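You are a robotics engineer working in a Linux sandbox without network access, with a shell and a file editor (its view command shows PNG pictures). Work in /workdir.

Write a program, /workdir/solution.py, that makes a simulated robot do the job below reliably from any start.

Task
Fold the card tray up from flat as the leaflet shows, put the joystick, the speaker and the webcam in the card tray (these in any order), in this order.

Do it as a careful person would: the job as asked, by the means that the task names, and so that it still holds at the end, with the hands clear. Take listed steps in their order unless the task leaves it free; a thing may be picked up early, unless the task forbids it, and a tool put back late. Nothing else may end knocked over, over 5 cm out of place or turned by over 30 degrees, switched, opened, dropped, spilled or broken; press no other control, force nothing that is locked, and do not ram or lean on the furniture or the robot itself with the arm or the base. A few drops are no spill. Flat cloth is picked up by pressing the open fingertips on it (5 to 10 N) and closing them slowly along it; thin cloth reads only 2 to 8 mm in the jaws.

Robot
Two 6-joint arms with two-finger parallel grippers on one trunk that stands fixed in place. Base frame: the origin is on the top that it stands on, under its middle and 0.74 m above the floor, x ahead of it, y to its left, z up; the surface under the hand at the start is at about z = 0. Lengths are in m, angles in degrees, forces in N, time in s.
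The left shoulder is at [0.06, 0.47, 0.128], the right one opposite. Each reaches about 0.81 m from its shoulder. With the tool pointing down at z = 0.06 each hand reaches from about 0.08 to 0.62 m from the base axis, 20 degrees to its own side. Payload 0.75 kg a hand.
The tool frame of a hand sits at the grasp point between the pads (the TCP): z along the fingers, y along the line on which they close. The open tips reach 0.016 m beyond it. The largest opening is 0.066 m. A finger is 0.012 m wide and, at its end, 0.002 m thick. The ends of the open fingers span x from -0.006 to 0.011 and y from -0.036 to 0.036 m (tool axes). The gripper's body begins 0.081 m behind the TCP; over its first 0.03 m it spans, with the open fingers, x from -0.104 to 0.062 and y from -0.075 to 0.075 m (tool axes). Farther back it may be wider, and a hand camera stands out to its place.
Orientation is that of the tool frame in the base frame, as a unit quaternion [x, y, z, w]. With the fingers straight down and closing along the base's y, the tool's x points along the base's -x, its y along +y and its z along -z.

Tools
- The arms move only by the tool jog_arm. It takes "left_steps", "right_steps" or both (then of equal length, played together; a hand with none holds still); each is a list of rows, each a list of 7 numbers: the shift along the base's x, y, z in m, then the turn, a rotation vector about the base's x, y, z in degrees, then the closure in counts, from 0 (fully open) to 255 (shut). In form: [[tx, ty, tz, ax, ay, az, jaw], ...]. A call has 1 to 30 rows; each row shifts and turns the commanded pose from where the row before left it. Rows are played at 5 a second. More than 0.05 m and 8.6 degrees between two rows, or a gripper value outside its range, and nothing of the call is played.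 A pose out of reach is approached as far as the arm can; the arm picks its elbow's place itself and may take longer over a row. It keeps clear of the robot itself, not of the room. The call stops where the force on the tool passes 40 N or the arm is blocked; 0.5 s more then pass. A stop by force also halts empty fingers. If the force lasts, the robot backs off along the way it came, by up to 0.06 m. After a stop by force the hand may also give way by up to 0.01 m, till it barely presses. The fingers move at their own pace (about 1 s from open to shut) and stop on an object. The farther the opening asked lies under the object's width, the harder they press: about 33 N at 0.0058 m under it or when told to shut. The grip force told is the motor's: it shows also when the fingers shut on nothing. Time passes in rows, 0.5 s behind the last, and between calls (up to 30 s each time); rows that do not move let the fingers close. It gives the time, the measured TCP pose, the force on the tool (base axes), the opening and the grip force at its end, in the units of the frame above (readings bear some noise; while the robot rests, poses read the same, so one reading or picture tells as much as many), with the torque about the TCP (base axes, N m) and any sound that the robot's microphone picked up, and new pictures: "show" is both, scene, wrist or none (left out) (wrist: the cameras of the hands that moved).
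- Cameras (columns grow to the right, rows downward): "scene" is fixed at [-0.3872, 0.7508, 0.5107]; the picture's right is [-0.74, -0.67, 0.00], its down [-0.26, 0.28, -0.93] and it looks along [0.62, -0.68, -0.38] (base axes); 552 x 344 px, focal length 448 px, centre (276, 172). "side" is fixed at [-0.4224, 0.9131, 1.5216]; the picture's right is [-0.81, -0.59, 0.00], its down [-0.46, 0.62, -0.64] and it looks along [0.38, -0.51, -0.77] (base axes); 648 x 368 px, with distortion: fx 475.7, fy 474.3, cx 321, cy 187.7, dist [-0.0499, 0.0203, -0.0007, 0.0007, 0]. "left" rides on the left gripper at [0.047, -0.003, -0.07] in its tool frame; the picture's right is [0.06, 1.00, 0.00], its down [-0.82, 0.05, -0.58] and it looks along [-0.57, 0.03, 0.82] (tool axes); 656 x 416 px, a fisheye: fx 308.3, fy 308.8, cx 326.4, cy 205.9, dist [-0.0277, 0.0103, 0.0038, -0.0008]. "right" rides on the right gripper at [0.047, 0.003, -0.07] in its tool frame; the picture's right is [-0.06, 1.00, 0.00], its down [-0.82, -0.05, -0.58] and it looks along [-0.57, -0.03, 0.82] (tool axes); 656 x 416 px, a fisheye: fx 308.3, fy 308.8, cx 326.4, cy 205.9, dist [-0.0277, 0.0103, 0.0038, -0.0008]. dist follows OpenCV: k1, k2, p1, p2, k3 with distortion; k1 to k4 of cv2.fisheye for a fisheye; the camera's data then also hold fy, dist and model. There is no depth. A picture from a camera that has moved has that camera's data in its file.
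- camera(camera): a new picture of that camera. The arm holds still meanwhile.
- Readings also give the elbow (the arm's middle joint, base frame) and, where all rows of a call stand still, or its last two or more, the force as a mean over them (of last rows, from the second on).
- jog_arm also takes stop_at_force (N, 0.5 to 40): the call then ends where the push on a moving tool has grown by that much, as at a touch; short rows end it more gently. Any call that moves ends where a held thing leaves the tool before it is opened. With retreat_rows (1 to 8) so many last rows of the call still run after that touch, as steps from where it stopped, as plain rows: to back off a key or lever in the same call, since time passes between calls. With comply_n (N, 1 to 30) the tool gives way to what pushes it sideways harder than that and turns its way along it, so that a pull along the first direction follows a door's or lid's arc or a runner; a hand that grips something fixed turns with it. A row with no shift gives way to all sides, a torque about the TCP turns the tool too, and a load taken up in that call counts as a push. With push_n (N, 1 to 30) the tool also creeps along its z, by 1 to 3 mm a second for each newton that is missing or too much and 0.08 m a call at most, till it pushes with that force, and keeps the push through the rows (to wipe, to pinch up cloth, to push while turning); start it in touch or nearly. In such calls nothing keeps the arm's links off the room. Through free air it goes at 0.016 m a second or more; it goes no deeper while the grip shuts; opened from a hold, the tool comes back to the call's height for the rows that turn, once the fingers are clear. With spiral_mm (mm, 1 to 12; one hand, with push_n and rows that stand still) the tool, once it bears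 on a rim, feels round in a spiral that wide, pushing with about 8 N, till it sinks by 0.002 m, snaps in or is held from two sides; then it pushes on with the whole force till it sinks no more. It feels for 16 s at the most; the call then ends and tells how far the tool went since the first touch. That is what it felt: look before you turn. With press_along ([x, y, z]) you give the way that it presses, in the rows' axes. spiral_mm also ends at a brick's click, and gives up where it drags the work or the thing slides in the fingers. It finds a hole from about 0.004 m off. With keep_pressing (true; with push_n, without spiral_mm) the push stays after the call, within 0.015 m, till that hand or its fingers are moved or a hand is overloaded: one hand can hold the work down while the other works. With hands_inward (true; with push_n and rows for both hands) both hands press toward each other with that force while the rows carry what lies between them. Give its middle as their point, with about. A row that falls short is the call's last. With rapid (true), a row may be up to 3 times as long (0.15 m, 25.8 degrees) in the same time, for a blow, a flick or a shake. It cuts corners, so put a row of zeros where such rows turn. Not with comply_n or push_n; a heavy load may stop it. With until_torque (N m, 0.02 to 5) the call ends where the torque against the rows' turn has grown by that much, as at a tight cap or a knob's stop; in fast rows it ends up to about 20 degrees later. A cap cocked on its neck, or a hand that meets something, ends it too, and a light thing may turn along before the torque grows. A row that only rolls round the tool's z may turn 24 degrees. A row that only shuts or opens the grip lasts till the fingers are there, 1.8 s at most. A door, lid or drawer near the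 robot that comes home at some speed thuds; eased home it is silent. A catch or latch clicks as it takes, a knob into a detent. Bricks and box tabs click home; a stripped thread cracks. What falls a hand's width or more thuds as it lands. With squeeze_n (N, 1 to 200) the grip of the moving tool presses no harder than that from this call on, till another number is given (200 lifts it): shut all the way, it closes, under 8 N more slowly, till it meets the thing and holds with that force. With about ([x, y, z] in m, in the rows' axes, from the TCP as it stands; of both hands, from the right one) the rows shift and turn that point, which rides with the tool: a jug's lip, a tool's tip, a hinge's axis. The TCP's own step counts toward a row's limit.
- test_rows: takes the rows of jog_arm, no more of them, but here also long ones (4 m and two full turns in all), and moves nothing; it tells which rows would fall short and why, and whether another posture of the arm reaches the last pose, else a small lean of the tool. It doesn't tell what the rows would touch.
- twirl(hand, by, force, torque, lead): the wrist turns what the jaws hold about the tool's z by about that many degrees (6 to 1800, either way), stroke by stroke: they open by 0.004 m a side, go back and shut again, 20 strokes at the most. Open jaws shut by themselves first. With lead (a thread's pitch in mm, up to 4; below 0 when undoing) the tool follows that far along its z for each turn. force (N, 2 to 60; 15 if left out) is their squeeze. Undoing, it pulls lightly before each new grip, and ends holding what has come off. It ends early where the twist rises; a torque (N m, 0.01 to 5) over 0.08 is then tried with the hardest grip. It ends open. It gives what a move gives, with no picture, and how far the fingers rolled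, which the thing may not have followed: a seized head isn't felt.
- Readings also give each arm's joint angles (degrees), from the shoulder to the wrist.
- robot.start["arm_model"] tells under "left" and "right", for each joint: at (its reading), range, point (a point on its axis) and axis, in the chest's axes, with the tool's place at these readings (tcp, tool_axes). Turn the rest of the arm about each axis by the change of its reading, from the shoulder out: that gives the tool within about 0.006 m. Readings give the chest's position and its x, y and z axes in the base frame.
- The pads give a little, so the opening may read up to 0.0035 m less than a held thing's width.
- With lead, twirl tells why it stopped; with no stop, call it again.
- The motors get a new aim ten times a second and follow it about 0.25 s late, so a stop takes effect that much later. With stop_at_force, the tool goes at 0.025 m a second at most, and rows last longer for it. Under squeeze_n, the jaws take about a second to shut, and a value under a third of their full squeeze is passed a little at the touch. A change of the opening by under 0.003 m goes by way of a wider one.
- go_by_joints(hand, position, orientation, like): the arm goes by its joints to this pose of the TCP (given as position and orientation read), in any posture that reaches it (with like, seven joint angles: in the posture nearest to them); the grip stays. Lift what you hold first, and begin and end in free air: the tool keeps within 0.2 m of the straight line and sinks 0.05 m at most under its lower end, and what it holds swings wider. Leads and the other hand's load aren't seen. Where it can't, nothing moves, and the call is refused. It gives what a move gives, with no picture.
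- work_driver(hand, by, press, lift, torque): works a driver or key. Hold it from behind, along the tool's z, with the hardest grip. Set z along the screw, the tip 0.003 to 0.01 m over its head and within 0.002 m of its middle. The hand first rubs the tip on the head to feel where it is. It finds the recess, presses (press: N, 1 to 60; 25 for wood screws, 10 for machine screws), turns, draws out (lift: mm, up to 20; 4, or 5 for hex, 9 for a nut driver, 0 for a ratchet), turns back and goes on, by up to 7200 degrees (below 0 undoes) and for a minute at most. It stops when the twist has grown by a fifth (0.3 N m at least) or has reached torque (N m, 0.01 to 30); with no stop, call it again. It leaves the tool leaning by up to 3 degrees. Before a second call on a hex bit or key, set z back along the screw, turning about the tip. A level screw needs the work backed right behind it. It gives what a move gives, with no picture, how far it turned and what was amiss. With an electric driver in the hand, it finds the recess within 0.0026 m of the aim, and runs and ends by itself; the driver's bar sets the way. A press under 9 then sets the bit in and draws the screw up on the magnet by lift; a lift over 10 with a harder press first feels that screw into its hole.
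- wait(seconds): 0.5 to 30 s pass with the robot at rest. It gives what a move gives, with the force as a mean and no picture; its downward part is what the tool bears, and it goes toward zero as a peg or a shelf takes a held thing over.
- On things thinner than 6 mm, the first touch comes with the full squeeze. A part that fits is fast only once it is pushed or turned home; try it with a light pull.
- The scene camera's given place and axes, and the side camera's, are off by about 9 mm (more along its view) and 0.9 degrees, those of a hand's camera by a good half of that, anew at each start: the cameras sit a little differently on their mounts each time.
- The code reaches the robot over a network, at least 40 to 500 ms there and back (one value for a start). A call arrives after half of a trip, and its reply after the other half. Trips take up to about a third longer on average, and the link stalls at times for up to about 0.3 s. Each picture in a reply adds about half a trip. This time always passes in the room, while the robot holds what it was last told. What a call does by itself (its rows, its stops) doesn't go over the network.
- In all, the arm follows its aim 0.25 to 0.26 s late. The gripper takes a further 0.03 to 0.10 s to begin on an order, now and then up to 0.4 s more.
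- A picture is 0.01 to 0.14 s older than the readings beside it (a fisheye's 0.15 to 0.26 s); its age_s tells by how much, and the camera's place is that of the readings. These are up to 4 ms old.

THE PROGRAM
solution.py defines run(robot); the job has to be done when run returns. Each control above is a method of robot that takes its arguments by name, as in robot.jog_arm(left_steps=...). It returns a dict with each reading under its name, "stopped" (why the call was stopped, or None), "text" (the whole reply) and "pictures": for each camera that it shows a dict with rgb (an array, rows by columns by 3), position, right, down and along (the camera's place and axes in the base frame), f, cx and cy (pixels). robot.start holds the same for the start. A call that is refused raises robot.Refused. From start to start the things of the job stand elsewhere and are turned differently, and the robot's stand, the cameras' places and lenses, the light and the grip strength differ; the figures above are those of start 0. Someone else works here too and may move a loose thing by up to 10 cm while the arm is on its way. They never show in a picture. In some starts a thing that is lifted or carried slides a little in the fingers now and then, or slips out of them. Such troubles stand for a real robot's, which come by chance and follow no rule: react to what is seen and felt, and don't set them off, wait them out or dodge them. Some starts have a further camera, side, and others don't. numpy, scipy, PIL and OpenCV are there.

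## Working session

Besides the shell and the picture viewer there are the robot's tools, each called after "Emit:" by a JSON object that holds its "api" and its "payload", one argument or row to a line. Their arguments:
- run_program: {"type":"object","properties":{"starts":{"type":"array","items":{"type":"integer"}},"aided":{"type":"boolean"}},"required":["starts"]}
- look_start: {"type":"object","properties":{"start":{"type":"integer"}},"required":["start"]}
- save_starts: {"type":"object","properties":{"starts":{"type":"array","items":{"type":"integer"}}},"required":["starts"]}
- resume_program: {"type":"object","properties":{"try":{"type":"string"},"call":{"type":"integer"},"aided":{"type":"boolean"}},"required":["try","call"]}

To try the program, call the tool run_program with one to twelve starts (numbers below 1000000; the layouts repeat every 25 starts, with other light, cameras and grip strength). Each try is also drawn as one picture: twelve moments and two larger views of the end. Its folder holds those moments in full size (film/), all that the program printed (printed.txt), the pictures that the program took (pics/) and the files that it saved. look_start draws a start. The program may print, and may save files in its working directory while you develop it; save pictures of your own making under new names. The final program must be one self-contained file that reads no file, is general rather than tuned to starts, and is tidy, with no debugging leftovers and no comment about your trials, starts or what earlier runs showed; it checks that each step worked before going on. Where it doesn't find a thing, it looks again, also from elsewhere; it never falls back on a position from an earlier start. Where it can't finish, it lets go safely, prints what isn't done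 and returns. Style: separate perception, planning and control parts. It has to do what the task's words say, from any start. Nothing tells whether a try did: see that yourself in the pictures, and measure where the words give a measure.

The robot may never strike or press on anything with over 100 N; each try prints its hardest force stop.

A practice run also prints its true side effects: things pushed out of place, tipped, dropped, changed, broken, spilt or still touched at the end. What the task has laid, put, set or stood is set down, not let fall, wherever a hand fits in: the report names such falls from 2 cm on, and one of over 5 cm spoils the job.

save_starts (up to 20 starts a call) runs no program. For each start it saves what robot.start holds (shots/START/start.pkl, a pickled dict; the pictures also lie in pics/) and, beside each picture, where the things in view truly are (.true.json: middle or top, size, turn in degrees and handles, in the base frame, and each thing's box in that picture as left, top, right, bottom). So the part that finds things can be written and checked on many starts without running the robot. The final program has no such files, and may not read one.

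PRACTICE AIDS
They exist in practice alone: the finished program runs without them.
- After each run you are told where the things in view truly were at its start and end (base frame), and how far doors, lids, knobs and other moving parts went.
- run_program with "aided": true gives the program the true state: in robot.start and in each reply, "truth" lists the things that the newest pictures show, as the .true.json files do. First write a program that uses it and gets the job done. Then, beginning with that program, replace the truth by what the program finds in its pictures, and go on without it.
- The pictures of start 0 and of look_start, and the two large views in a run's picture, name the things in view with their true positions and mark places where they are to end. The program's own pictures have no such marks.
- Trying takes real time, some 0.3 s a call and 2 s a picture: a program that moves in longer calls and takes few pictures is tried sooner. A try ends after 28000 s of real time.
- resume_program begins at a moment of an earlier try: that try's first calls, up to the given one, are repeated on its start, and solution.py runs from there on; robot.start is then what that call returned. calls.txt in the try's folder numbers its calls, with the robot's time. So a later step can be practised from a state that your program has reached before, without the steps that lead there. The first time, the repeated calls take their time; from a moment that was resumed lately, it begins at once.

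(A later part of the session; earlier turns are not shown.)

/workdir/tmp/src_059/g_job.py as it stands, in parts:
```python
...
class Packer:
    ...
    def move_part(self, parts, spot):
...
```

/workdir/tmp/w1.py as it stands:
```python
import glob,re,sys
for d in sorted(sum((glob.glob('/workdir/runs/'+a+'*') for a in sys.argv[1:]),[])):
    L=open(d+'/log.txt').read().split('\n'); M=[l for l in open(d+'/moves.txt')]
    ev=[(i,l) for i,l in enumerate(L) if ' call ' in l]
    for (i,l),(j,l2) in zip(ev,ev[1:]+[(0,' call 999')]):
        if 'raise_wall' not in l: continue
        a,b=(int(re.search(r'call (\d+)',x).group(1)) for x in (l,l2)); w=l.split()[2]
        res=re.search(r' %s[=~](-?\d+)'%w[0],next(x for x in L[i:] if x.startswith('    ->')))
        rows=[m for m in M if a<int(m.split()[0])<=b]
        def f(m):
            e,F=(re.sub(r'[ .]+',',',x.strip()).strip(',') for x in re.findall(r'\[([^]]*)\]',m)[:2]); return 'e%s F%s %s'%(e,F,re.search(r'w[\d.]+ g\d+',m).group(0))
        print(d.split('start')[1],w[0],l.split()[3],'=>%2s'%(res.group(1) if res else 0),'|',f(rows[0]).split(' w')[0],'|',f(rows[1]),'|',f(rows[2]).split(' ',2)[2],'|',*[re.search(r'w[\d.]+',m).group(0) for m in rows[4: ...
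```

Emit:
{"api": "run_program", "payload": {
  "starts": [112,114,115,116,118,120,121]
}}

```text
start 112: the program ran to its end; ended at 652 s after 236 calls; force stops 0; side effects: none; picture: runs/059_start112/film.png
truly, at the start (base frame, m): card tray middle [0.182, 0.06, 0.001], turned -87.0 degrees; joystick middle [0.115, -0.256, 0.02], turned -65.0 degrees; card tray inside top [0.186, 0.06, 0.002], turned -87.0 degrees; speaker middle [0.173, -0.229, 0.014], turned -65.0 degrees; webcam middle [0.234, -0.2, 0.018], turned -65.0 degrees; purple plug middle [0.536, 0.501, 0.007], turned 90.0 degrees; purple plug middle [0.536, 0.559, 0.007], turned 90.0 degrees; yellow plug middle [0.538, 0.617, 0.007], turned 90.0 degrees; kit parts tray middle [0.169, -0.231, 0.006], turned -65.0 degrees; yellow plug middle [0.538, 0.675, 0.007], turned 90.0 degrees; purple lead middle [0.648, 0.53, 0.003]; white plug middle [0.536, 0.733, 0.007], turned 90.0 degrees; folding leaflet middle [0.422, 0.121, 0.133], turned -92.0 degrees; card tray right inner wall middle [0.191, -0.111, 0.001], turned to 0.0 degrees (shut 90.0, open 0.0); yellow lead middle [0.648, 0.646, 0.003]; wiring chart middle [0.286, 0.82, 0.133], turned 90.0 degrees
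truly, at the end (base frame, m): card tray middle [0.173, 0.015, 0.001], turned -91.0 degrees; joystick middle [0.173, -0.039, 0.018], turned -89.0 degrees; card tray inside top [0.177, 0.015, 0.002], turned -91.0 degrees; speaker middle [0.173, 0.012, 0.012], turned -66.0 degrees; webcam middle [0.174, 0.065, 0.016], turned -89.0 degrees; kit parts tray middle [0.169, -0.231, 0.006], turned -65.0 degrees; card tray left wall top middle [0.174, 0.109, 0.048], turned to 89.7 degrees (shut 90.0, open 0.0); card tray left outer wall middle [0.174, 0.111, 0.025], turned to 89.4 degrees (shut 90.0, open 0.0); card tray left front ear middle [0.136, 0.109, 0.025], turned to 89.5 degrees (shut 90.0, open 0.0); card tray left inner wall middle [0.174, 0.106, 0.025], turned to 89.4 degrees (shut 90.0, open 0.0); card tray right wall top middle [0.171, -0.079, 0.048], turned to 92.3 degrees (shut 90.0, open 0.0); card tray left back ear middle [0.212, 0.108, 0.024], turned to 89.5 degrees (shut 90.0, open 0.0); card tray right outer wall middle [0.171, -0.081, 0.025], turned to 89.4 degrees (shut 90.0, open 0.0); card tray right front ear middle [0.132, -0.078, 0.025], turned to 89.5 degrees (shut 90.0, open 0.0); card tray right inner wall middle [0.171, -0.076, 0.025], turned to 86.8 degrees (shut 90.0, open 0.0); card tray right back ear middle [0.209, -0.079, 0.024], turned to 89.6 degrees (shut 90.0, open 0.0)
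truly, parts that move: card tray right inner wall turns from 90 (shut) to 0 (open) degrees: 0 at the start, 0 to 106 on the way, 86.8 at the end; card tray left inner wall turns from 90 (shut) to 0 (open) degrees: 0 at the start, -0.1 to 110 on the way, 89.4 at the end; card tray left wall top turns from 90 (shut) to 0 (open) degrees: 0 at the start, -0.1 to 100.3 on the way, 89.7 at the end; card tray left outer wall turns from 90 (shut) to 0 (open) degrees: 0 at the start, -0.2 to 89.8 on the way, 89.4 at the end; card tray left front ear turns from 90 (shut) to 0 (open) degrees: 0 at the start, -18.6 to 143 on the way, 89.5 at the end; card tray left back ear turns from 90 (shut) to 0 (open) degrees: 0 at the start, -13.5 to 143.1 on the way, 89.5 at the end; card tray right wall top turns from 90 (shut) to 0 (open) degrees: 0 at the start, 0 to 100.3 on the way, 92.3 at the end; card tray right outer wall turns from 90 (shut) to 0 (open) degrees: 0 at the start, -0.2 to 89.9 on the way, 89.4 at the end

start 114: the program ran to its end; ended at 642 s after 218 calls; force stops 0; side effects: none; picture: runs/059_start114/film.png
truly, at the start (base frame, m): card tray middle [0.166, 0.095, 0.001], turned -100.0 degrees; joystick middle [0.04, -0.278, 0.02], turned -100.0 degrees; card tray inside top [0.17, 0.095, 0.002], turned -100.0 degrees; speaker middle [0.103, -0.289, 0.014], turned -100.0 degrees; webcam middle [0.17, -0.302, 0.018], turned -100.0 degrees; purple plug middle [0.536, 0.501, 0.007], turned 90.0 degrees; purple plug middle [0.536, 0.559, 0.007], turned 90.0 degrees; yellow plug middle [0.538, 0.617, 0.007], turned 90.0 degrees; yellow plug middle [0.538, 0.675, 0.007], turned 90.0 degrees; purple lead middle [0.648, 0.53, 0.003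]; kit parts tray middle [0.099, -0.289, 0.006], turned -100.0 degrees; card tray left inner wall middle [0.196, 0.263, 0.001], turned to 0.0 degrees (shut 90.0, open 0.0); white plug middle [0.536, 0.733, 0.007], turned 90.0 degrees; card tray left back ear middle [0.274, 0.2, 0.001], turned to 0.0 degrees (shut 90.0, open 0.0); yellow lead middle [0.648, 0.646, 0.003]; card tray left wall top middle [0.192, 0.238, 0.001], turned to 0.0 degrees (shut 90.0, open 0.0)
truly, at the end (base frame, m): card tray middle [0.179, 0.003, 0.001], turned -90.0 degrees; joystick middle [0.176, 0.001, 0.018], turned -92.0 degrees; card tray inside top [0.183, 0.003, 0.002], turned -90.0 degrees; speaker middle [0.176, -0.051, 0.012], turned -100.0 degrees; webcam middle [0.178, 0.055, 0.016], turned -93.0 degrees; card tray left wall top middle [0.179, 0.097, 0.048], turned to 90.7 degrees (shut 90.0, open 0.0); kit parts tray middle [0.099, -0.289, 0.006], turned -100.0 degrees; card tray right wall top middle [0.179, -0.091, 0.048], turned to 89.5 degrees (shut 90.0, open 0.0); card tray left outer wall middle [0.179, 0.099, 0.025], turned to 89.4 degrees (shut 90.0, open 0.0); card tray left front ear middle [0.14, 0.096, 0.025], turned to 89.5 degrees (shut 90.0, open 0.0); card tray left inner wall middle [0.179, 0.094, 0.025], turned to 88.4 degrees (shut 90.0, open 0.0); card tray left back ear middle [0.216, 0.097, 0.024], turned to 89.6 degrees (shut 90.0, open 0.0); card tray right outer wall middle [0.179, -0.093, 0.025], turned to 89.4 degrees (shut 90.0, open 0.0); card tray right front ear middle [0.141, -0.091, 0.025], turned to 89.5 degrees (shut 90.0, open 0.0); card tray right inner wall middle [0.179, -0.088, 0.025], turned to 89.7 degrees (shut 90.0, open 0.0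); card tray right back ear middle [0.217, -0.091, 0.024], turned to 89.6 degrees (shut 90.0, open 0.0)
truly, parts that move: card tray left inner wall turns from 90 (shut) to 0 (open) degrees: 0 at the start, 0 to 106.8 on the way, 88.4 at the end; card tray left back ear turns from 90 (shut) to 0 (open) degrees: 0 at the start, -14.5 to 147.3 on the way, 89.6 at the end; card tray left wall top turns from 90 (shut) to 0 (open) degrees: 0 at the start, 0 to 91.6 on the way, 90.7 at the end; card tray left outer wall turns from 90 (shut) to 0 (open) degrees: 0 at the start, -0.2 to 90 on the way, 89.4 at the end; card tray left front ear turns from 90 (shut) to 0 (open) degrees: 0 at the start, -14.5 to 144.8 on the way, 89.5 at the end; card tray front wall turns from 90 (shut) to 0 (open) degrees: 0 at the start, 0 to 144.5 on the way, 86.6 at the end; card tray right inner wall turns from 90 (shut) to 0 (open) degrees: 0 at the start, 0 to 106.2 on the way, 89.7 at the end; card tray back wall turns from 90 (shut) to 0 (open) degrees: 0 at the start, 0 to 144.6 on the way, 88.8 at the end

start 115: the program ran to its end; ended at 671 s after 223 calls; force stops 0; side effects: none; picture: runs/059_start115/film.png
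truly, at the start (base frame, m): card tray middle [0.137, -0.043, 0.001], turned -93.0 degrees; joystick middle [0.287, -0.361, 0.02], turned 87.0 degrees; card tray inside top [0.141, -0.043, 0.002], turned -93.0 degrees; speaker middle [0.223, -0.357, 0.014], turned 87.0 degrees; webcam middle [0.155, -0.353, 0.018], turned 87.0 degrees; purple plug middle [0.536, 0.459, 0.007], turned 90.0 degrees; yellow plug middle [0.538, 0.517, 0.007], turned 90.0 degrees; purple plug middle [0.536, 0.401, 0.007], turned 90.0 degrees; yellow plug middle [0.538, 0.575, 0.007], turned 90.0 degrees; white plug middle [0.536, 0.633, 0.007], turned 90.0 degrees; wiring chart middle [0.286, 0.72, 0.133], turned 90.0 degrees; kit parts tray middle [0.227, -0.357, 0.006], turned 87.0 degrees; purple lead middle [0.648, 0.43, 0.003]; white plug middle [0.536, 0.691, 0.007], turned 90.0 degrees; yellow lead middle [0.648, 0.546, 0.003]; white lead middle [0.647, 0.662, 0.003]
truly, at the end (base frame, m): card tray middle [0.185, 0.006, 0.001], turned -92.0 degrees; joystick middle [0.186, 0.057, 0.018], turned 91.0 degrees; card tray inside top [0.189, 0.006, 0.002], turned -92.0 degrees; speaker middle [0.18, -0.045, 0.012], turned 86.0 degrees; webcam middle [0.183, 0.002, 0.016], turned 93.0 degrees; card tray left wall top middle [0.189, 0.1, 0.048], turned to 89.6 degrees (shut 90.0, open 0.0); card tray right wall top middle [0.182, -0.087, 0.048], turned to 90.9 degrees (shut 90.0, open 0.0); card tray left front ear middle [0.15, 0.101, 0.025], turned to 89.5 degrees (shut 90.0, open 0.0); card tray left outer wall middle [0.189, 0.102, 0.025], turned to 89.4 degrees (shut 90.0, open 0.0); card tray left inner wall middle [0.189, 0.097, 0.025], turned to 89.5 degrees (shut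 90.0, open 0.0); card tray left back ear middle [0.227, 0.099, 0.025], turned to 89.5 degrees (shut 90.0, open 0.0); card tray right outer wall middle [0.182, -0.09, 0.025], turned to 89.4 degrees (shut 90.0, open 0.0); card tray right front ear middle [0.143, -0.086, 0.025], turned to 89.5 degrees (shut 90.0, open 0.0); card tray right inner wall middle [0.182, -0.084, 0.025], turned to 88.3 degrees (shut 90.0, open 0.0); kit parts tray middle [0.227, -0.357, 0.006], turned 87.0 degrees; card tray right back ear middle [0.22, -0.089, 0.025], turned to 89.5 degrees (shut 90.0, open 0.0)
truly, parts that move: card tray right inner wall turns from 90 (shut) to 0 (open) degrees: 0 at the start, 0 to 106.1 on the way, 88.3 at the end; card tray right wall top turns from 90 (shut) to 0 (open) degrees: 0 at the start, 0 to 92.4 on the way, 90.9 at the end; card tray right outer wall turns from 90 (shut) to 0 (open) degrees: 0 at the start, -0.2 to 89.7 on the way, 89.4 at the end; card tray right back ear turns from 90 (shut) to 0 (open) degrees: 0 at the start, -16.5 to 148.3 on the way, 89.5 at the end; card tray left inner wall turns from 90 (shut) to 0 (open) degrees: 0 at the start, 0 to 106.1 on the way, 89.5 at the end; card tray right front ear turns from 90 (shut) to 0 (open) degrees: 0 at the start, -20.3 to 143.5 on the way, 89.5 at the end; card tray left wall top turns from 90 (shut) to 0 (open) degrees: 0 at the start, 0 to 99.6 on the way, 89.6 at the end; card tray left outer wall turns from 90 (shut) to 0 (open) degrees: 0 at the start, -0.2 to 90.3 on the way, 89.4 at the end

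start 116: the program ran to its end; ended at 721 s after 244 calls; force stops 0; side effects: none; picture: runs/059_start116/film.png
truly, at the start (base frame, m): card tray middle [0.165, 0.11, 0.001], turned -91.0 degrees; joystick middle [0.066, -0.197, 0.02], turned -131.0 degrees; card tray inside top [0.169, 0.11, 0.002], turned -91.0 degrees; speaker middle [0.114, -0.239, 0.014], turned -131.0 degrees; webcam middle [0.165, -0.284, 0.018], turned -131.0 degrees; purple plug middle [0.536, 0.501, 0.007], turned 90.0 degrees; purple plug middle [0.536, 0.559, 0.007], turned 90.0 degrees; yellow plug middle [0.538, 0.617, 0.007], turned 90.0 degrees; yellow plug middle [0.538, 0.675, 0.007], turned 90.0 degrees; purple lead middle [0.648, 0.53, 0.003]; card tray left back ear middle [0.255, 0.231, 0.001], turned to 0.0 degrees (shut 90.0, open 0.0); kit parts tray middle [0.111, -0.237, 0.006], turned -131.0 degrees; white plug middle [0.536, 0.733, 0.007], turned 90.0 degrees; card tray left inner wall middle [0.167, 0.281, 0.001], turned to 0.0 degrees (shut 90.0, open 0.0); yellow lead middle [0.648, 0.646, 0.003]; wiring chart middle [0.286, 0.82, 0.133], turned 90.0 degrees
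truly, at the end (base frame, m): card tray middle [0.18, 0.014, 0.001], turned -90.0 degrees; joystick middle [0.177, 0.063, 0.018], turned -87.0 degrees; card tray inside top [0.184, 0.014, 0.002], turned -90.0 degrees; speaker middle [0.174, -0.036, 0.012], turned -130.0 degrees; webcam middle [0.174, 0.008, 0.016], turned -93.0 degrees; kit parts tray middle [0.111, -0.237, 0.006], turned -131.0 degrees; card tray left wall top middle [0.179, 0.108, 0.048], turned to 89.1 degrees (shut 90.0, open 0.0); card tray right wall top middle [0.181, -0.08, 0.048], turned to 88.9 degrees (shut 90.0, open 0.0); card tray left outer wall middle [0.179, 0.11, 0.025], turned to 89.4 degrees (shut 90.0, open 0.0); card tray left front ear middle [0.141, 0.107, 0.025], turned to 89.5 degrees (shut 90.0, open 0.0); card tray left inner wall middle [0.179, 0.105, 0.025], turned to 90.0 degrees (shut 90.0, open 0.0); card tray left back ear middle [0.217, 0.108, 0.024], turned to 89.6 degrees (shut 90.0, open 0.0); card tray right outer wall middle [0.181, -0.082, 0.025], turned to 89.4 degrees (shut 90.0, open 0.0); card tray right front ear middle [0.142, -0.08, 0.025], turned to 89.5 degrees (shut 90.0, open 0.0); card tray right inner wall middle [0.181, -0.077, 0.025], turned to 90.3 degrees (shut 90.0, open 0.0); card tray right back ear middle [0.218, -0.079, 0.024], turned to 89.6 degrees (shut 90.0, open 0.0)
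truly, parts that move: card tray left back ear turns from 90 (shut) to 0 (open) degrees: 0 at the start, -10.9 to 148 on the way, 89.6 at the end; card tray left inner wall turns from 90 (shut) to 0 (open) degrees: 0 at the start, -0.1 to 106.3 on the way, 90 at the end; card tray left outer wall turns from 90 (shut) to 0 (open) degrees: 0 at the start, -1.9 to 90.4 on the way, 89.4 at the end; card tray left wall top turns from 90 (shut) to 0 (open) degrees: 0 at the start, -4 to 99.5 on the way, 89.1 at the end; card tray left front ear turns from 90 (shut) to 0 (open) degrees: 0 at the start, -17.9 to 146.8 on the way, 89.5 at the end; card tray front wall turns from 90 (shut) to 0 (open) degrees: 0 at the start, 0 to 145.3 on the way, 85.7 at the end; card tray back wall turns from 90 (shut) to 0 (open) degrees: 0 at the start, 0 to 142.8 on the way, 88.7 at the end; card tray right inner wall turns from 90 (shut) to 0 (open) degrees: 0 at the start, 0 to 106.7 on the way, 90.3 at the end

start 118: the program ran to its end; ended at 693 s after 238 calls; force stops 0; side effects: none; picture: runs/059_start118/film.png
truly, at the start (base frame, m): card tray middle [0.134, 0.098, 0.001], turned -91.0 degrees; joystick middle [0.136, -0.319, 0.02], turned 2.0 degrees; card tray inside top [0.138, 0.098, 0.002], turned -91.0 degrees; speaker middle [0.134, -0.255, 0.014], turned 2.0 degrees; webcam middle [0.132, -0.187, 0.018], turned 2.0 degrees; purple plug middle [0.536, 0.501, 0.007], turned 90.0 degrees; purple plug middle [0.536, 0.559, 0.007], turned 90.0 degrees; yellow plug middle [0.538, 0.617, 0.007], turned 90.0 degrees; purple lead middle [0.648, 0.53, 0.003]; white plug middle [0.536, 0.733, 0.007], turned 90.0 degrees; card tray left back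 ear middle [0.225, 0.218, 0.001], turned to 0.0 degrees (shut 90.0, open 0.0); yellow lead middle [0.648, 0.646, 0.003]; card tray left inner wall middle [0.138, 0.268, 0.001], turned to 0.0 degrees (shut 90.0, open 0.0); wiring chart middle [0.286, 0.82, 0.133], turned 90.0 degrees; kit parts tray middle [0.134, -0.259, 0.006], turned 2.0 degrees; card tray left wall top middle [0.137, 0.243, 0.001], turned to 0.0 degrees (shut 90.0, open 0.0)
truly, at the end (base frame, m): card tray middle [0.174, 0.009, 0.001], turned -90.0 degrees; joystick middle [0.177, -0.045, 0.018], turned -2.0 degrees; card tray inside top [0.178, 0.009, 0.002], turned -90.0 degrees; speaker middle [0.175, 0.008, 0.012], turned 2.0 degrees; webcam middle [0.175, 0.062, 0.016], turned 1.0 degrees; kit parts tray middle [0.136, -0.259, 0.006], turned 2.0 degrees; card tray left wall top middle [0.174, 0.103, 0.048], turned to 88.8 degrees (shut 90.0, open 0.0); card tray right wall top middle [0.175, -0.085, 0.048], turned to 90.6 degrees (shut 90.0, open 0.0); card tray left outer wall middle [0.174, 0.105, 0.025], turned to 89.4 degrees (shut 90.0, open 0.0); card tray left front ear middle [0.136, 0.102, 0.025], turned to 89.5 degrees (shut 90.0, open 0.0); card tray left inner wall middle [0.174, 0.1, 0.025], turned to 90.4 degrees (shut 90.0, open 0.0); card tray left back ear middle [0.211, 0.103, 0.024], turned to 89.6 degrees (shut 90.0, open 0.0); card tray right outer wall middle [0.175, -0.087, 0.025], turned to 89.4 degrees (shut 90.0, open 0.0); card tray right front ear middle [0.136, -0.085, 0.025], turned to 89.5 degrees (shut 90.0, open 0.0); card tray right inner wall middle [0.175, -0.082, 0.025], turned to 88.5 degrees (shut 90.0, open 0.0); card tray right back ear middle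 [0.212, -0.084, 0.024], turned to 89.6 degrees (shut 90.0, open 0.0)
truly, parts that move: card tray left back ear turns from 90 (shut) to 0 (open) degrees: 0 at the start, -14.2 to 144.5 on the way, 89.6 at the end; card tray left inner wall turns from 90 (shut) to 0 (open) degrees: 0 at the start, 0 to 105.3 on the way, 90.4 at the end; card tray left wall top turns from 90 (shut) to 0 (open) degrees: 0 at the start, 0 to 100.8 on the way, 88.8 at the end; card tray left outer wall turns from 90 (shut) to 0 (open) degrees: 0 at the start, -0.3 to 90.5 on the way, 89.4 at the end; card tray left front ear turns from 90 (shut) to 0 (open) degrees: 0 at the start, -14.5 to 141.1 on the way, 89.5 at the end; card tray back wall turns from 90 (shut) to 0 (open) degrees: 0 at the start, 0 to 144.4 on the way, 88.5 at the end; card tray right inner wall turns from 90 (shut) to 0 (open) degrees: 0 at the start, -0.1 to 106.7 on the way, 88.5 at the end; card tray front wall turns from 90 (shut) to 0 (open) degrees: 0 at the start, 0 to 144.5 on the way, 86.7 at the end

start 120: the program ran to its end; ended at 714 s after 238 calls; force stops 0; side effects: none; picture: runs/059_start120/film.png
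truly, at the start (base frame, m): card tray middle [0.184, 0.081, 0.001], turned -95.0 degrees; joystick middle [0.078, -0.258, 0.02], turned -57.0 degrees; card tray inside top [0.188, 0.08, 0.002], turned -95.0 degrees; speaker middle [0.131, -0.222, 0.014], turned -57.0 degrees; webcam middle [0.188, -0.185, 0.018], turned -57.0 degrees; folding leaflet middle [0.417, 0.102, 0.133], turned -82.0 degrees; card tray right back ear middle [0.262, -0.048, 0.001], turned to 0.0 degrees (shut 90.0, open 0.0); card tray back wall middle [0.273, 0.074, 0.001], turned to 0.0 degrees (shut 90.0, open 0.0); card tray right outer wall middle [0.174, -0.038, 0.001], turned to 0.0 degrees (shut 90.0, open 0.0); card tray right wall top middle [0.172, -0.064, 0.001], turned to 0.0 degrees (shut 90.0, open 0.0); card tray right inner wall middle [0.17, -0.089, 0.001], turned to 0.0 degrees (shut 90.0, open 0.0); card tray left back ear middle [0.281, 0.196, 0.001], turned to 0.0 degrees (shut 90.0, open 0.0); card tray right front ear middle [0.086, -0.034, 0.001], turned to 0.0 degrees (shut 90.0, open 0.0); card tray front wall middle [0.094, 0.088, 0.001], turned to 0.0 degrees (shut 90.0, open 0.0); card tray left outer wall middle [0.193, 0.2, 0.001], turned to 0.0 degrees (shut 90.0, open 0.0); card tray left wall top middle [0.195, 0.226, 0.001], turned to 0.0 degrees (shut 90.0, open 0.0)
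truly, at the end (base frame, m): card tray middle [0.187, 0.009, 0.001], turned -89.0 degrees; joystick middle [0.191, -0.047, 0.018], turned -87.0 degrees; card tray inside top [0.191, 0.009, 0.002], turned -89.0 degrees; speaker middle [0.186, 0.008, 0.012], turned -56.0 degrees; webcam middle [0.182, 0.058, 0.016], turned -87.0 degrees; kit parts tray middle [0.128, -0.225, 0.006], turned -57.0 degrees; card tray left wall top middle [0.185, 0.103, 0.048], turned to 89.0 degrees (shut 90.0, open 0.0); card tray right wall top middle [0.188, -0.085, 0.048], turned to 89.5 degrees (shut 90.0, open 0.0); card tray left front ear middle [0.146, 0.102, 0.025], turned to 89.5 degrees (shut 90.0, open 0.0); card tray left outer wall middle [0.185, 0.105, 0.025], turned to 89.4 degrees (shut 90.0, open 0.0); card tray left inner wall middle [0.185, 0.1, 0.025], turned to 90.1 degrees (shut 90.0, open 0.0); card tray right front ear middle [0.15, -0.085, 0.025], turned to 89.5 degrees (shut 90.0, open 0.0); card tray right outer wall middle [0.188, -0.087, 0.025], turned to 89.4 degrees (shut 90.0, open 0.0); card tray left back ear middle [0.222, 0.103, 0.024], turned to 89.6 degrees (shut 90.0, open 0.0); card tray right inner wall middle [0.188, -0.082, 0.025], turned to 89.6 degrees (shut 90.0, open 0.0); card tray right back ear middle [0.226, -0.084, 0.024], turned to 89.6 degrees (shut 90.0, open 0.0)
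truly, parts that move: card tray right back ear turns from 90 (shut) to 0 (open) degrees: 0 at the start, -14.2 to 146.7 on the way, 89.6 at the end; card tray back wall turns from 90 (shut) to 0 (open) degrees: 0 at the start, 0 to 144.4 on the way, 88.8 at the end; card tray right outer wall turns from 90 (shut) to 0 (open) degrees: 0 at the start, -0.2 to 90.6 on the way, 89.4 at the end; card tray right wall top turns from 90 (shut) to 0 (open) degrees: 0 at the start, 0 to 93.6 on the way, 89.5 at the end; card tray right inner wall turns from 90 (shut) to 0 (open) degrees: 0 at the start, 0 to 107.4 on the way, 89.6 at the end; card tray left back ear turns from 90 (shut) to 0 (open) degrees: 0 at the start, -14.2 to 146.3 on the way, 89.6 at the end; card tray right front ear turns from 90 (shut) to 0 (open) degrees: 0 at the start, -17.6 to 144.5 on the way, 89.5 at the end; card tray front wall turns from 90 (shut) to 0 (open) degrees: 0 at the start, 0 to 145.3 on the way, 85.8 at the end

start 121: the program ran to its end; ended at 675 s after 245 calls; force stops 1, the hardest at 40 N; side effects: none; picture: runs/059_start121/film.png
truly, at the start (base frame, m): card tray middle [0.147, 0.096, 0.001], turned -87.0 degrees; joystick middle [0.029, -0.226, 0.02], turned -109.0 degrees; card tray inside top [0.151, 0.096, 0.002], turned -87.0 degrees; speaker middle [0.09, -0.247, 0.014], turned -109.0 degrees; webcam middle [0.154, -0.27, 0.018], turned -109.0 degrees; folding leaflet middle [0.389, 0.022, 0.133], turned -89.0 degrees; card tray right back ear middle [0.241, -0.022, 0.001], turned to 0.0 degrees (shut 90.0, open 0.0); card tray back wall middle [0.237, 0.1, 0.001], turned to 0.0 degrees (shut 90.0, open 0.0); card tray right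 outer wall middle [0.153, -0.023, 0.001], turned to 0.0 degrees (shut 90.0, open 0.0); card tray right wall top middle [0.154, -0.049, 0.001], turned to 0.0 degrees (shut 90.0, open 0.0); card tray right inner wall middle [0.156, -0.075, 0.001], turned to 0.0 degrees (shut 90.0, open 0.0); card tray right front ear middle [0.065, -0.031, 0.001], turned to 0.0 degrees (shut 90.0, open 0.0); card tray left back ear middle [0.229, 0.222, 0.001], turned to 0.0 degrees (shut 90.0, open 0.0); card tray front wall middle [0.058, 0.092, 0.001], turned to 0.0 degrees (shut 90.0, open 0.0); card tray left outer wall middle [0.142, 0.215, 0.001], turned to 0.0 degrees (shut 90.0, open 0.0); card tray left wall top middle [0.14, 0.241, 0.001], turned to 0.0 degrees (shut 90.0, open 0.0)
truly, at the end (base frame, m): card tray middle [0.18, 0.011, 0.001], turned -90.0 degrees; joystick middle [0.178, 0.062, 0.018], turned -88.0 degrees; card tray inside top [0.184, 0.011, 0.002], turned -90.0 degrees; speaker middle [0.182, -0.042, 0.012], turned -102.0 degrees; webcam middle [0.18, 0.008, 0.016], turned -87.0 degrees; card tray left wall top middle [0.18, 0.105, 0.048], turned to 88.0 degrees (shut 90.0, open 0.0); kit parts tray middle [0.086, -0.246, 0.006], turned -109.0 degrees; card tray right wall top middle [0.181, -0.083, 0.048], turned to 90.6 degrees (shut 90.0, open 0.0); card tray left outer wall middle [0.18, 0.107, 0.025], turned to 89.4 degrees (shut 90.0, open 0.0); card tray left front ear middle [0.141, 0.104, 0.025], turned to 89.5 degrees (shut 90.0, open 0.0); card tray left inner wall middle [0.18, 0.102, 0.025], turned to 91.1 degrees (shut 90.0, open 0.0); card tray right outer wall middle [0.181, -0.085, 0.025], turned to 89.4 degrees (shut 90.0, open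 0.0); card tray left back ear middle [0.217, 0.105, 0.024], turned to 89.6 degrees (shut 90.0, open 0.0); card tray right front ear middle [0.142, -0.083, 0.025], turned to 89.5 degrees (shut 90.0, open 0.0); card tray right inner wall middle [0.181, -0.08, 0.025], turned to 88.5 degrees (shut 90.0, open 0.0); card tray right back ear middle [0.218, -0.083, 0.024], turned to 89.6 degrees (shut 90.0, open 0.0)
truly, parts that move: card tray right back ear turns from 90 (shut) to 0 (open) degrees: 0 at the start, -13.2 to 147.6 on the way, 89.6 at the end; card tray back wall turns from 90 (shut) to 0 (open) degrees: 0 at the start, 0 to 144 on the way, 88.6 at the end; card tray right outer wall turns from 90 (shut) to 0 (open) degrees: 0 at the start, -0.2 to 89.9 on the way, 89.4 at the end; card tray right wall top turns from 90 (shut) to 0 (open) degrees: 0 at the start, 0 to 100.7 on the way, 90.6 at the end; card tray right inner wall turns from 90 (shut) to 0 (open) degrees: 0 at the start, 0 to 106.1 on the way, 88.5 at the end; card tray right front ear turns from 90 (shut) to 0 (open) degrees: 0 at the start, -19 to 145.6 on the way, 89.5 at the end; card tray left back ear turns from 90 (shut) to 0 (open) degrees: 0 at the start, -13.2 to 145.7 on the way, 89.6 at the end; card tray front wall turns from 90 (shut) to 0 (open) degrees: 0 at the start, 0 to 145.7 on the way, 86 at the end
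```

```bash
cd /workdir; cat > dev/odd.sh <<'EOF'
#!/bin/bash
# only what is out of the ordinary
for d in runs/$1*; do echo "== $d"; grep -v '^    ->\|grip yaw\| slide \|click, click' $d/log.txt | sed -E 's/ call [0-9]+ v[0-9]+//; s/move_part.*/mp/' | grep -vE '(raise_wall|fold_wall|raise_flap|fold_ears|stand_flap|crease_flap|tuck_flap) [a-z]+ 0$' | cut -c1-130 | tr '\n' ';'; echo; done
EOF
chmod +x dev/odd.sh; dev/odd.sh 059; python3 tmp/w1.py 059
```

```text
== runs/059_start112
misfit 0.29 10;41 raise_wall back 1;227 raise_flap left 1;249 raise_flap left 2;folded 540 {'right', 'left'};564 mp;594 mp;622 mp;packed 647;
== runs/059_start114
misfit 0.28 10;folded 522 {'right', 'left'};547 mp;579 mp;611 mp;packed 637;
== runs/059_start115
misfit 0.48 10;58 raise_wall back 1;folded 540 {'left', 'right'};569 mp;606 mp;641 mp;packed 666;
== runs/059_start116
misfit 0.23 10;45 raise_wall back 1;140 raise_wall front 1;264 ease_flap left 0;folded 593 {'right', 'left'};628 mp;660 mp;690 mp;packed 716;
== runs/059_start118
misfit 0.26 10;344 stand_flap right 1;stand_flap right: the card is not where it was;360 stand_flap right 2;folded 566 {'left', 'right'};595 mp;630 mp;664 mp;packed 688;
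== runs/059_start120
misfit 0.23 10;69 raise_wall back 1;folded 590 {'right', 'left'};617 mp;649 mp;681 mp;packed 708;
== runs/059_start121
misfit 0.22 10;54 raise_wall back 1;  >> stopped in row 2 (left hand): the force on the tool passed its limit at 40 N (the readings;raise_wall front: stopped in row 2 (left hand): the force on the tool passed its limit at 40 N (the readings are from after the st;folded 560 {'right', 'left'};585 mp;616 mp;645 mp;packed 669;
112 b 0 => 0 | e1,-1,-0 F3,-3,20 | e0,-1,0 F5,-7,18 w61.5 g7 | w53.9 g0 |
112 b 1 =>15 | e-0,1,-0 F4,-3,21 | e-1,1,-0 F6,-6,18 w60.8 g8 | w60.5 g8 | w60.1 w48.3
112 f 0 =>20 | e-0,-1,0 F2,5,20 | e-4,-0,1 F-2,-3,18 w61.1 g7 | w61.2 g7 | w61.8 w53.7
114 b 0 =>15 | e-1,1,-1 F0,-0,18 | e0,1,-1 F8,-5,18 w63.6 g7 | w62.9 g7 | w57.7 w51.0
114 f 0 =>20 | e-2,1,2 F-0,-4,18 | e-3,1,1 F-1,-4,17 w59.5 g8 | w59.5 g8 | w59.4 w53.9
115 b 0 => 0 | e0,-0,1 F1,-0,21 | e1,0,1 F2,-4,20 w61.8 g8 | w53.5 g0 |
115 b 1 =>13 | e-1,2,1 F-1,2,24 | e0,2,1 F5,-3,23 w61.9 g8 | w61.4 g8 | w61.5 w49.2
115 f 0 =>18 | e-1,0,2 F1,2,24 | e-4,1,2 F-4,-4,20 w60.7 g7 | w60.5 g6 | w63.2 w52.1
116 b 0 => 0 | e-1,1,-0 F-0,-2,23 | e1,1,-0 F6,-7,17 w63.1 g7 | w53.5 g0 |
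116 b 1 =>14 | e0,2,-1 F1,-1,18 | e1,2,-1 F6,-6,17 w60.6 g9 | w60.1 g8 | w57.6 w47.2
116 f 0 => 0 | e-2,1,0 F2,7,20 | e-4,1,0 F-3,-7,17 w59.9 g8 | w53.7 g0 |
116 f 1 =>18 | e-4,1,0 F-1,-7,20 | e-2,1,0 F-2,-7,16 w56.4 g8 | w56.0 g7 | w59.8 w51.5
118 b 0 =>18 | e-1,3,-2 F-1,-2,18 | e2,3,-2 F8,-6,14 w62.8 g6 | w62.6 g10 | w64.1 w56.2
118 f 0 =>20 | e-2,-0,0 F2,8,21 | e-4,-0,-0 F-2,-8,19 w64.1 g5 | w60.0 g8 | w60.9 w51.6
120 b 0 => 0 | e-2,1,-1 F0,-2,20 | e0,1,-1 F6,-5,18 w63.6 g7 | w57.0 g0 | w58.7 w43.6
120 b 1 =>15 | e-1,1,-1 F4,-3,18 | e-1,2,-1 F4,-4,16 w62.1 g7 | w61.9 g6 | w59.3 w48.9
120 f 0 =>20 | e-2,-1,1 F2,3,19 | e-4,-1,1 F-2,-4,18 w60.3 g8 | w59.8 g7 | w63.0 w51.9
121 b 0 => 0 | e-0,-0,0 F0,-1,26 | e1,0,0 F5,-3,23 w62.8 g7 | w58.2 g0 | w60.0 w44.9
121 b 1 =>14 | e1,0,0 F3,-5,21 | e1,1,0 F4,-4,19 w60.3 g6 | w60.0 g6 | w58.9 w48.2
121 f 0 =>20 | e-1,0,1 F1,2,18 | e-5,1,1 F-2,-4,16 w60.0 g6 | w59.9 g6 | w60.3 w52.1
```

```bash
cd /workdir; grep -B1 -A4 'raise_wall front 0' runs/059_start121/log.txt | cut -c1-140; awk '$1>=46 && $1<=62' runs/059_start121/moves.txt; echo; grep -A1 'raise_flap' runs/059_start112/log.txt | cut -c1-140;  awk '$1>=76 && $1<=104' runs/059_start112/moves.txt | grep -v 'w6[56]'; echo; grep -B1 -A2 'stand_flap right' runs/059_start118/log.txt | cut -c1-160; grep -h -B1 'fold_ears left 0' runs/059*/log.txt | grep -e '->' | cut -c25-140
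```

```text
    -> [205.2 158.1  -2. ] (205 158 y-2) b=84 
125 raise_wall front 0 call 50 v26
  >> stopped in row 2 (left hand): the force on the tool passed its limit at 40 N (the readings
raise_wall front: stopped in row 2 (left hand): the force on the tool passed its limit at 40 N (the readings are from after the stop); the c
    -> [205.8 156.2  -2.4] (206 156 y-2) f=20 b=83 ri=3 
161 fold_wall front 0 call 70 v30
46 115 l 2 e [ 1.  1. -1.] F [-0. -2.  4.] w43.9 g0 
47 118 l 1 e [ 1.  1. -3.] F [-1.  1.  2.] w0.7 g33 
49 122 l 1 e [-0.  0. -1.] F [ 3. -6. -2.] w29.7 g0 
55 133 r 2 e [-1.  0.  1.] F [ 1.  2. 18.] w65.7 g0 
56 135 r 1 e [-5.  1.  1.] F [-2. -4. 16.] w60.0 g6 
57 138 r 13 e [-6.  0.  0.] F [-2. -0. 18.] w59.9 g6 
58 140 l 2 e [-2.  1.  0.] F [ 3. -2. 12.] w65.7 g0 
59 142 l 1 e [-2.  1.  0.] F [-4. 16. 22.] w60.3 g9 
60 143 l 1 e [-2.  1.  0.] F [-5. 14. 20.] w60.3 g10 
61 145 r 3 e [-0.  0.  4.] F [-0.  1. -4.] w65.9 g0 
62 150 l 14 e [-3.  0.  0.] F [-8. -1. 22.] w52.1 g8 

179 raise_flap right 0 call 73 v35
    -> [221.3 112.6   0.4] (221 113 y0) f=85 b=84 lf=-7 rf=-7 ri=15 
202 raise_flap left 0 call 81 v38
    -> [221.5 112.5   0.4] (222 113 y0) f=85 b=84 lf=-7 rf=-7 li=3 ri=15 
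227 raise_flap left 1 call 90 v41
    -> [222.3 112.8   0.4] (222 113 y0) f=85 b=84 lf=-7 rf=-7 li=3 ri=15 
249 raise_flap left 2 call 98 v44
    -> [222.9 112.9   0.4] (223 113 y0) f=85 b=84 lf=-7 rf=-7 li=14 ri=14 
78 189 r 1 e [ 1. -1.  0.] F [-2. -8. 16.] w61.6 g5 
79 196 r 22 e [1. 1. 0.] F [ -4. -18.  22.] w56.6 g5 
87 213 l 1 e [-0. -0.  0.] F [-1.  5. 16.] w62.1 g8 
88 220 l 21 e [-0. -4. -3.] F [-1.  5. 15.] w50.2 g0 
89 222 l 3 e [ 2. -0.  1.] F [ 3. -7. -0.] w58.3 g0 
95 237 l 1 e [-1.  0. -0.] F [-4.  5. 16.] w60.6 g9 
96 243 l 19 e [-1. -3. -3.] F [-2.  6. 17.] w50.4 g0 
97 245 l 3 e [ 1. -0.  0.] F [ 2. -6. -0.] w58.3 g0 
102 258 l 1 e [-0.  3.  0.] F [-3. 10. 23.] w64.2 g4 
104 266 l 24 e [-0.  1. -1.] F [-2.  9. 21.] w56.6 g6 

    -> [170.3 129.    0.9] (170 129 y1) f=77 b=85 lf=83 lb=85 rf=85 rb=85 li=13 ri=16 
320 stand_flap right 0 call 108 v49
    -> [169.8 130.3   0.9] (170 130 y1) f=77 b=85 lf=83 lb=85 rf=85 rb=85 li=13 ri=18 
344 stand_flap right 1 call 115 v52
stand_flap right: the card is not where it was
    -> [169.6 130.4   0.9] (170 130 y1) f=77 b=85 lf=84 lb=85 rf=85 rb=86 li=13 ri=18 
360 stand_flap right 2 call 123 v55
    -> [169.5 131.3   0.8] (169 131 y1) f=77 b=84 lf=83 lb=85 rf=84 rb=84 li=13 ro=38 ri=21 
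386 crease_flap right 0 call 130 v58
4] (223 113 y0) f=85 b=84 lf=-7 rf=-7 li=14 ri=14 
 ] (182 120 y1) f=85 b=84 li=15 ri=17 
5] (196 79 y-0) f=86 b=85 lf=-8 lb=-4 rf=-8 rb=-4 li=15 ri=16 
4] (157 117 y-0) f=85 b=84 lf=-6 rf=-6 li=13 ri=17 
9] (181 124 y1) f=84 b=84 li=13 ri=17 
3] (182 121 y0) f=85 b=84 lf=-6 rf=-6 li=15 ri=15 
8] (179 123 y1) f=85 b=84 lf=-7 rf=-7 li=16 ri=13 
```

```bash
cd /workdir; sed -n '/    def carry(self, deeper)/,/^def next_move/p' src/f_plan.py; awk '$1>=108 && $1<=130' runs/059_start118/moves.txt;  awk '$1>=196 && $1<=210' runs/055_start109/moves.txt; sed -n '/^def refit_card/,$p' src/d2_read.py
```

```text
    def carry(self, deeper):
        """The shut fingers push under the raised tip and carry it up till the outer wall stands."""
        lowest = 0.4 * min(self.tip[1], 15) - deeper
        reach, start = np.linalg.norm(self.tip), np.degrees(np.arctan2(self.tip[1], self.tip[0]))
        points = []
        for angle in np.arange(0, 81 - start, 5):
            u, z = direction(start + angle) * (reach - np.interp(angle, (0, 10, 30, 60), (7, 8, 4, 1)))
            points.append((u + 3, max(lowest, z - np.interp(angle, (0, 10, 50, 80), (10, 8, 14, 16)))))
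        points += [np.array(point) * reach / 97 for point in ((8, 80), (-10, 80))]
        return ([self.outside(40), self.outside(max(lowest, self.tip[1] - 10), speed=0.06)]
                + [self.section.step(INNER, point, self.RAMP, speed=0.04) for point in points])

    def leave(self):
        height = np.linalg.norm(self.tip) - 12
        return [self.section.step(INNER, point, self.RAMP, speed=0.08) for point in ((45, height), (70, 105))]

    def around(self, outer, pointing, back=0, opening=0, **how):
        """The jaws around the inner wall and the top, with their tips at the top's crease."""
        point = direction(outer) * (self.OUTER_WALL - 2) + (0, 0.75) + direction(pointing) * back
        return self.section.step(MIDDLE, point, pointing - 90, opening, **how)

    def straddle(self, back, **how):
        return self.around(self.outer, self.outer + self.fold, back, 40, **how)

    def crease(self):
        """The shut jaws bend the top's crease alone, which is stiffer than its neighbour till it has been bent."""
        return [self.around(self.outer - 5, 90, speed=0.03), self.around(35, 115, speed=0.03)]

    def release(self):
        return [self.around(42, 100, speed=0.05), Step(opening=40 * MM, rows=4), self.around(42, 95, 62, 40, speed=0.08)]

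    def on_inner_wall(self, outer, pointing, clear=0, **how):
        """The inner finger on the inner wall, with the hand rolled so that the other finger passes low outside."""
        pointing = min(pointing, 150)
        point = direction(outer) * 47.7 + direction(pointing) * 37 + direction(pointing - 90) * (2 + clear)
        return self.section.step(INNER, point, -42, 60, **how)

    def before_tuck(self, height=0):
        step = self.on_inner_wall(self.outer, self.outer + self.fold, 10)
        return replace(step, pose=moved(step.pose, np.r_[0, 0, height * MM, 0, 0, 0]))

    def between(self, inner, outer, force=0):
        """The two fingertips at two points."""
        u, z = np.subtract(outer, inner)
        return self.section.step(INNER, inner, np.degrees(np.arctan2(z, u)), np.hypot(u, z), push=-Z * force, speed=0.04)

    def pressing(self, outer, slope, backing, force=0):
        """The inner finger on the sloping inner wall, while the other backs the outer wall."""
        crease = direction(outer) * 47.6 - (self.TOP, 0)
        return self.between(crease + direction(180 + slope) * 33 + direction(90 + slope) * 2, backing, force)

    def stand(self):
        """Stands the outer wall up by pushing on the inner wall, till the outer finger is behind it."""
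        way = [self.on_inner_wall(a, a + self.fold + 10, speed=0.04) for a in np.linspace(min(self.outer, 70), 75, 4)]
        return [self.before_tuck()] + way + [self.pressing(80, -33, (9.5, 36)), self.pressing(84, -18, (5, 33)),
                                             self.pressing(86, 0, (3.5, 31), 2)]

    def roll_down(self):
        return [self.pressing(87, 14, (3, 28), 4), self.pressing(87, 30, (3, 24), 4)]

    def over_end(self):
        return replace(self.between((-40, 75), (10, 68)), speed=0.15)

    def lower(self):
        return [self.pressing(88, 45, (3, 20), 4), self.between((-19, 14), (2, 14), 2)]

    def clamp(self, height=13, **how):
        return replace(self.section.step(INNER, (-5.5, height), 0, 6, **how), opening=0.0)

    def unclamp(self):
        return [self.section.step(INNER, (-24, 10), 0, 40, rows=4)]


def on_end_wall(card, end, height=0, **how):
    """Both fingertips on the top of an end wall, over its tabs."""
    return Step(card.frame @ tool_at(np.array([0, SIGN[end] * 90, 49 + height]) * MM, hand_axes(end)), 50 * MM, **how)


def wall_grip(card, wall, hand, height=28, **how):
    """The jaws around a standing long wall, which sets it upright, and by which the card is moved."""
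    return Step(wall_section(card, wall, hand, 25, 20).step(MIDDLE, (1, height)).pose, **how)


def ears_in(card, end):
    return min(card.angle(f'{end} {wall}') for wall in WALL_SIGN) > EAR_IN or Flap(card, end).closed


def next_move(card, latched, tries):
109 324 r 1 e [0. 0. 3.] F [ 5.  7. -1.] w0.0 g22 
110 327 l 4 e [-0.  2. -1.] F [ 4. -6. 18.] w49.9 g0 
112 335 r 19 e [-1. -1.  1.] F [-2. -9. -0.] w0.0 g22 
114 340 r 2 e [1. 1. 2.] F [ 2.  8. -1.] w0.0 g23 
116 349 r 1 e [-0.  1.  2.] F [ 3.  8. -2.] w0.1 g23 
124 365 r 1 e [0. 0. 1.] F [ 4.  8. -2.] w0.0 g22 
125 368 l 4 e [-2.  2. -2.] F [ 2. -2. 15.] w49.8 g0 
127 376 r 19 e [2. 0. 0.] F [ -2. -10.   0.] w0.0 g23 
129 381 r 2 e [0. 1. 1.] F [ 2.  8. -0.] w0.0 g22 
197 572 l 1 e [ 0. -1. -0.] F [ 5. -4.  1.] w0.0 g25 
198 576 r 4 e [-1. -0.  1.] F [ 3.  7. 21.] w49.9 g0 
200 584 l 19 e [-0. -0. -1.] F [-2.  6. -2.] w0.0 g26 
202 589 l 2 e [-0. -0. -1.] F [-1. -0. -5.] w0.0 g25 
204 598 l 1 e [ 1. -1. -0.] F [ 4. -3.  1.] w0.1 g26 
205 602 r 4 e [-1. -0.  1.] F [-1.  4. 22.] w49.7 g0 
207 610 l 18 e [ 1. -1. -1.] F [-3.  6. -0.] w0.1 g25 
209 615 l 2 e [ 1. -0.  0.] F [-2. -1. -5.] w0.1 g26 
def refit_card(view, card):
    """The card as one hand sees it from near by."""
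    reading = Reading([view], card, (22, 12, 6, 4, 3), 2)
    if not reading.fits(0.25) or np.linalg.norm(reading.card.place[:2] - card.place[:2]) > 20 * MM:
        raise Failure('the card is not where it was')
    return reading.card
```

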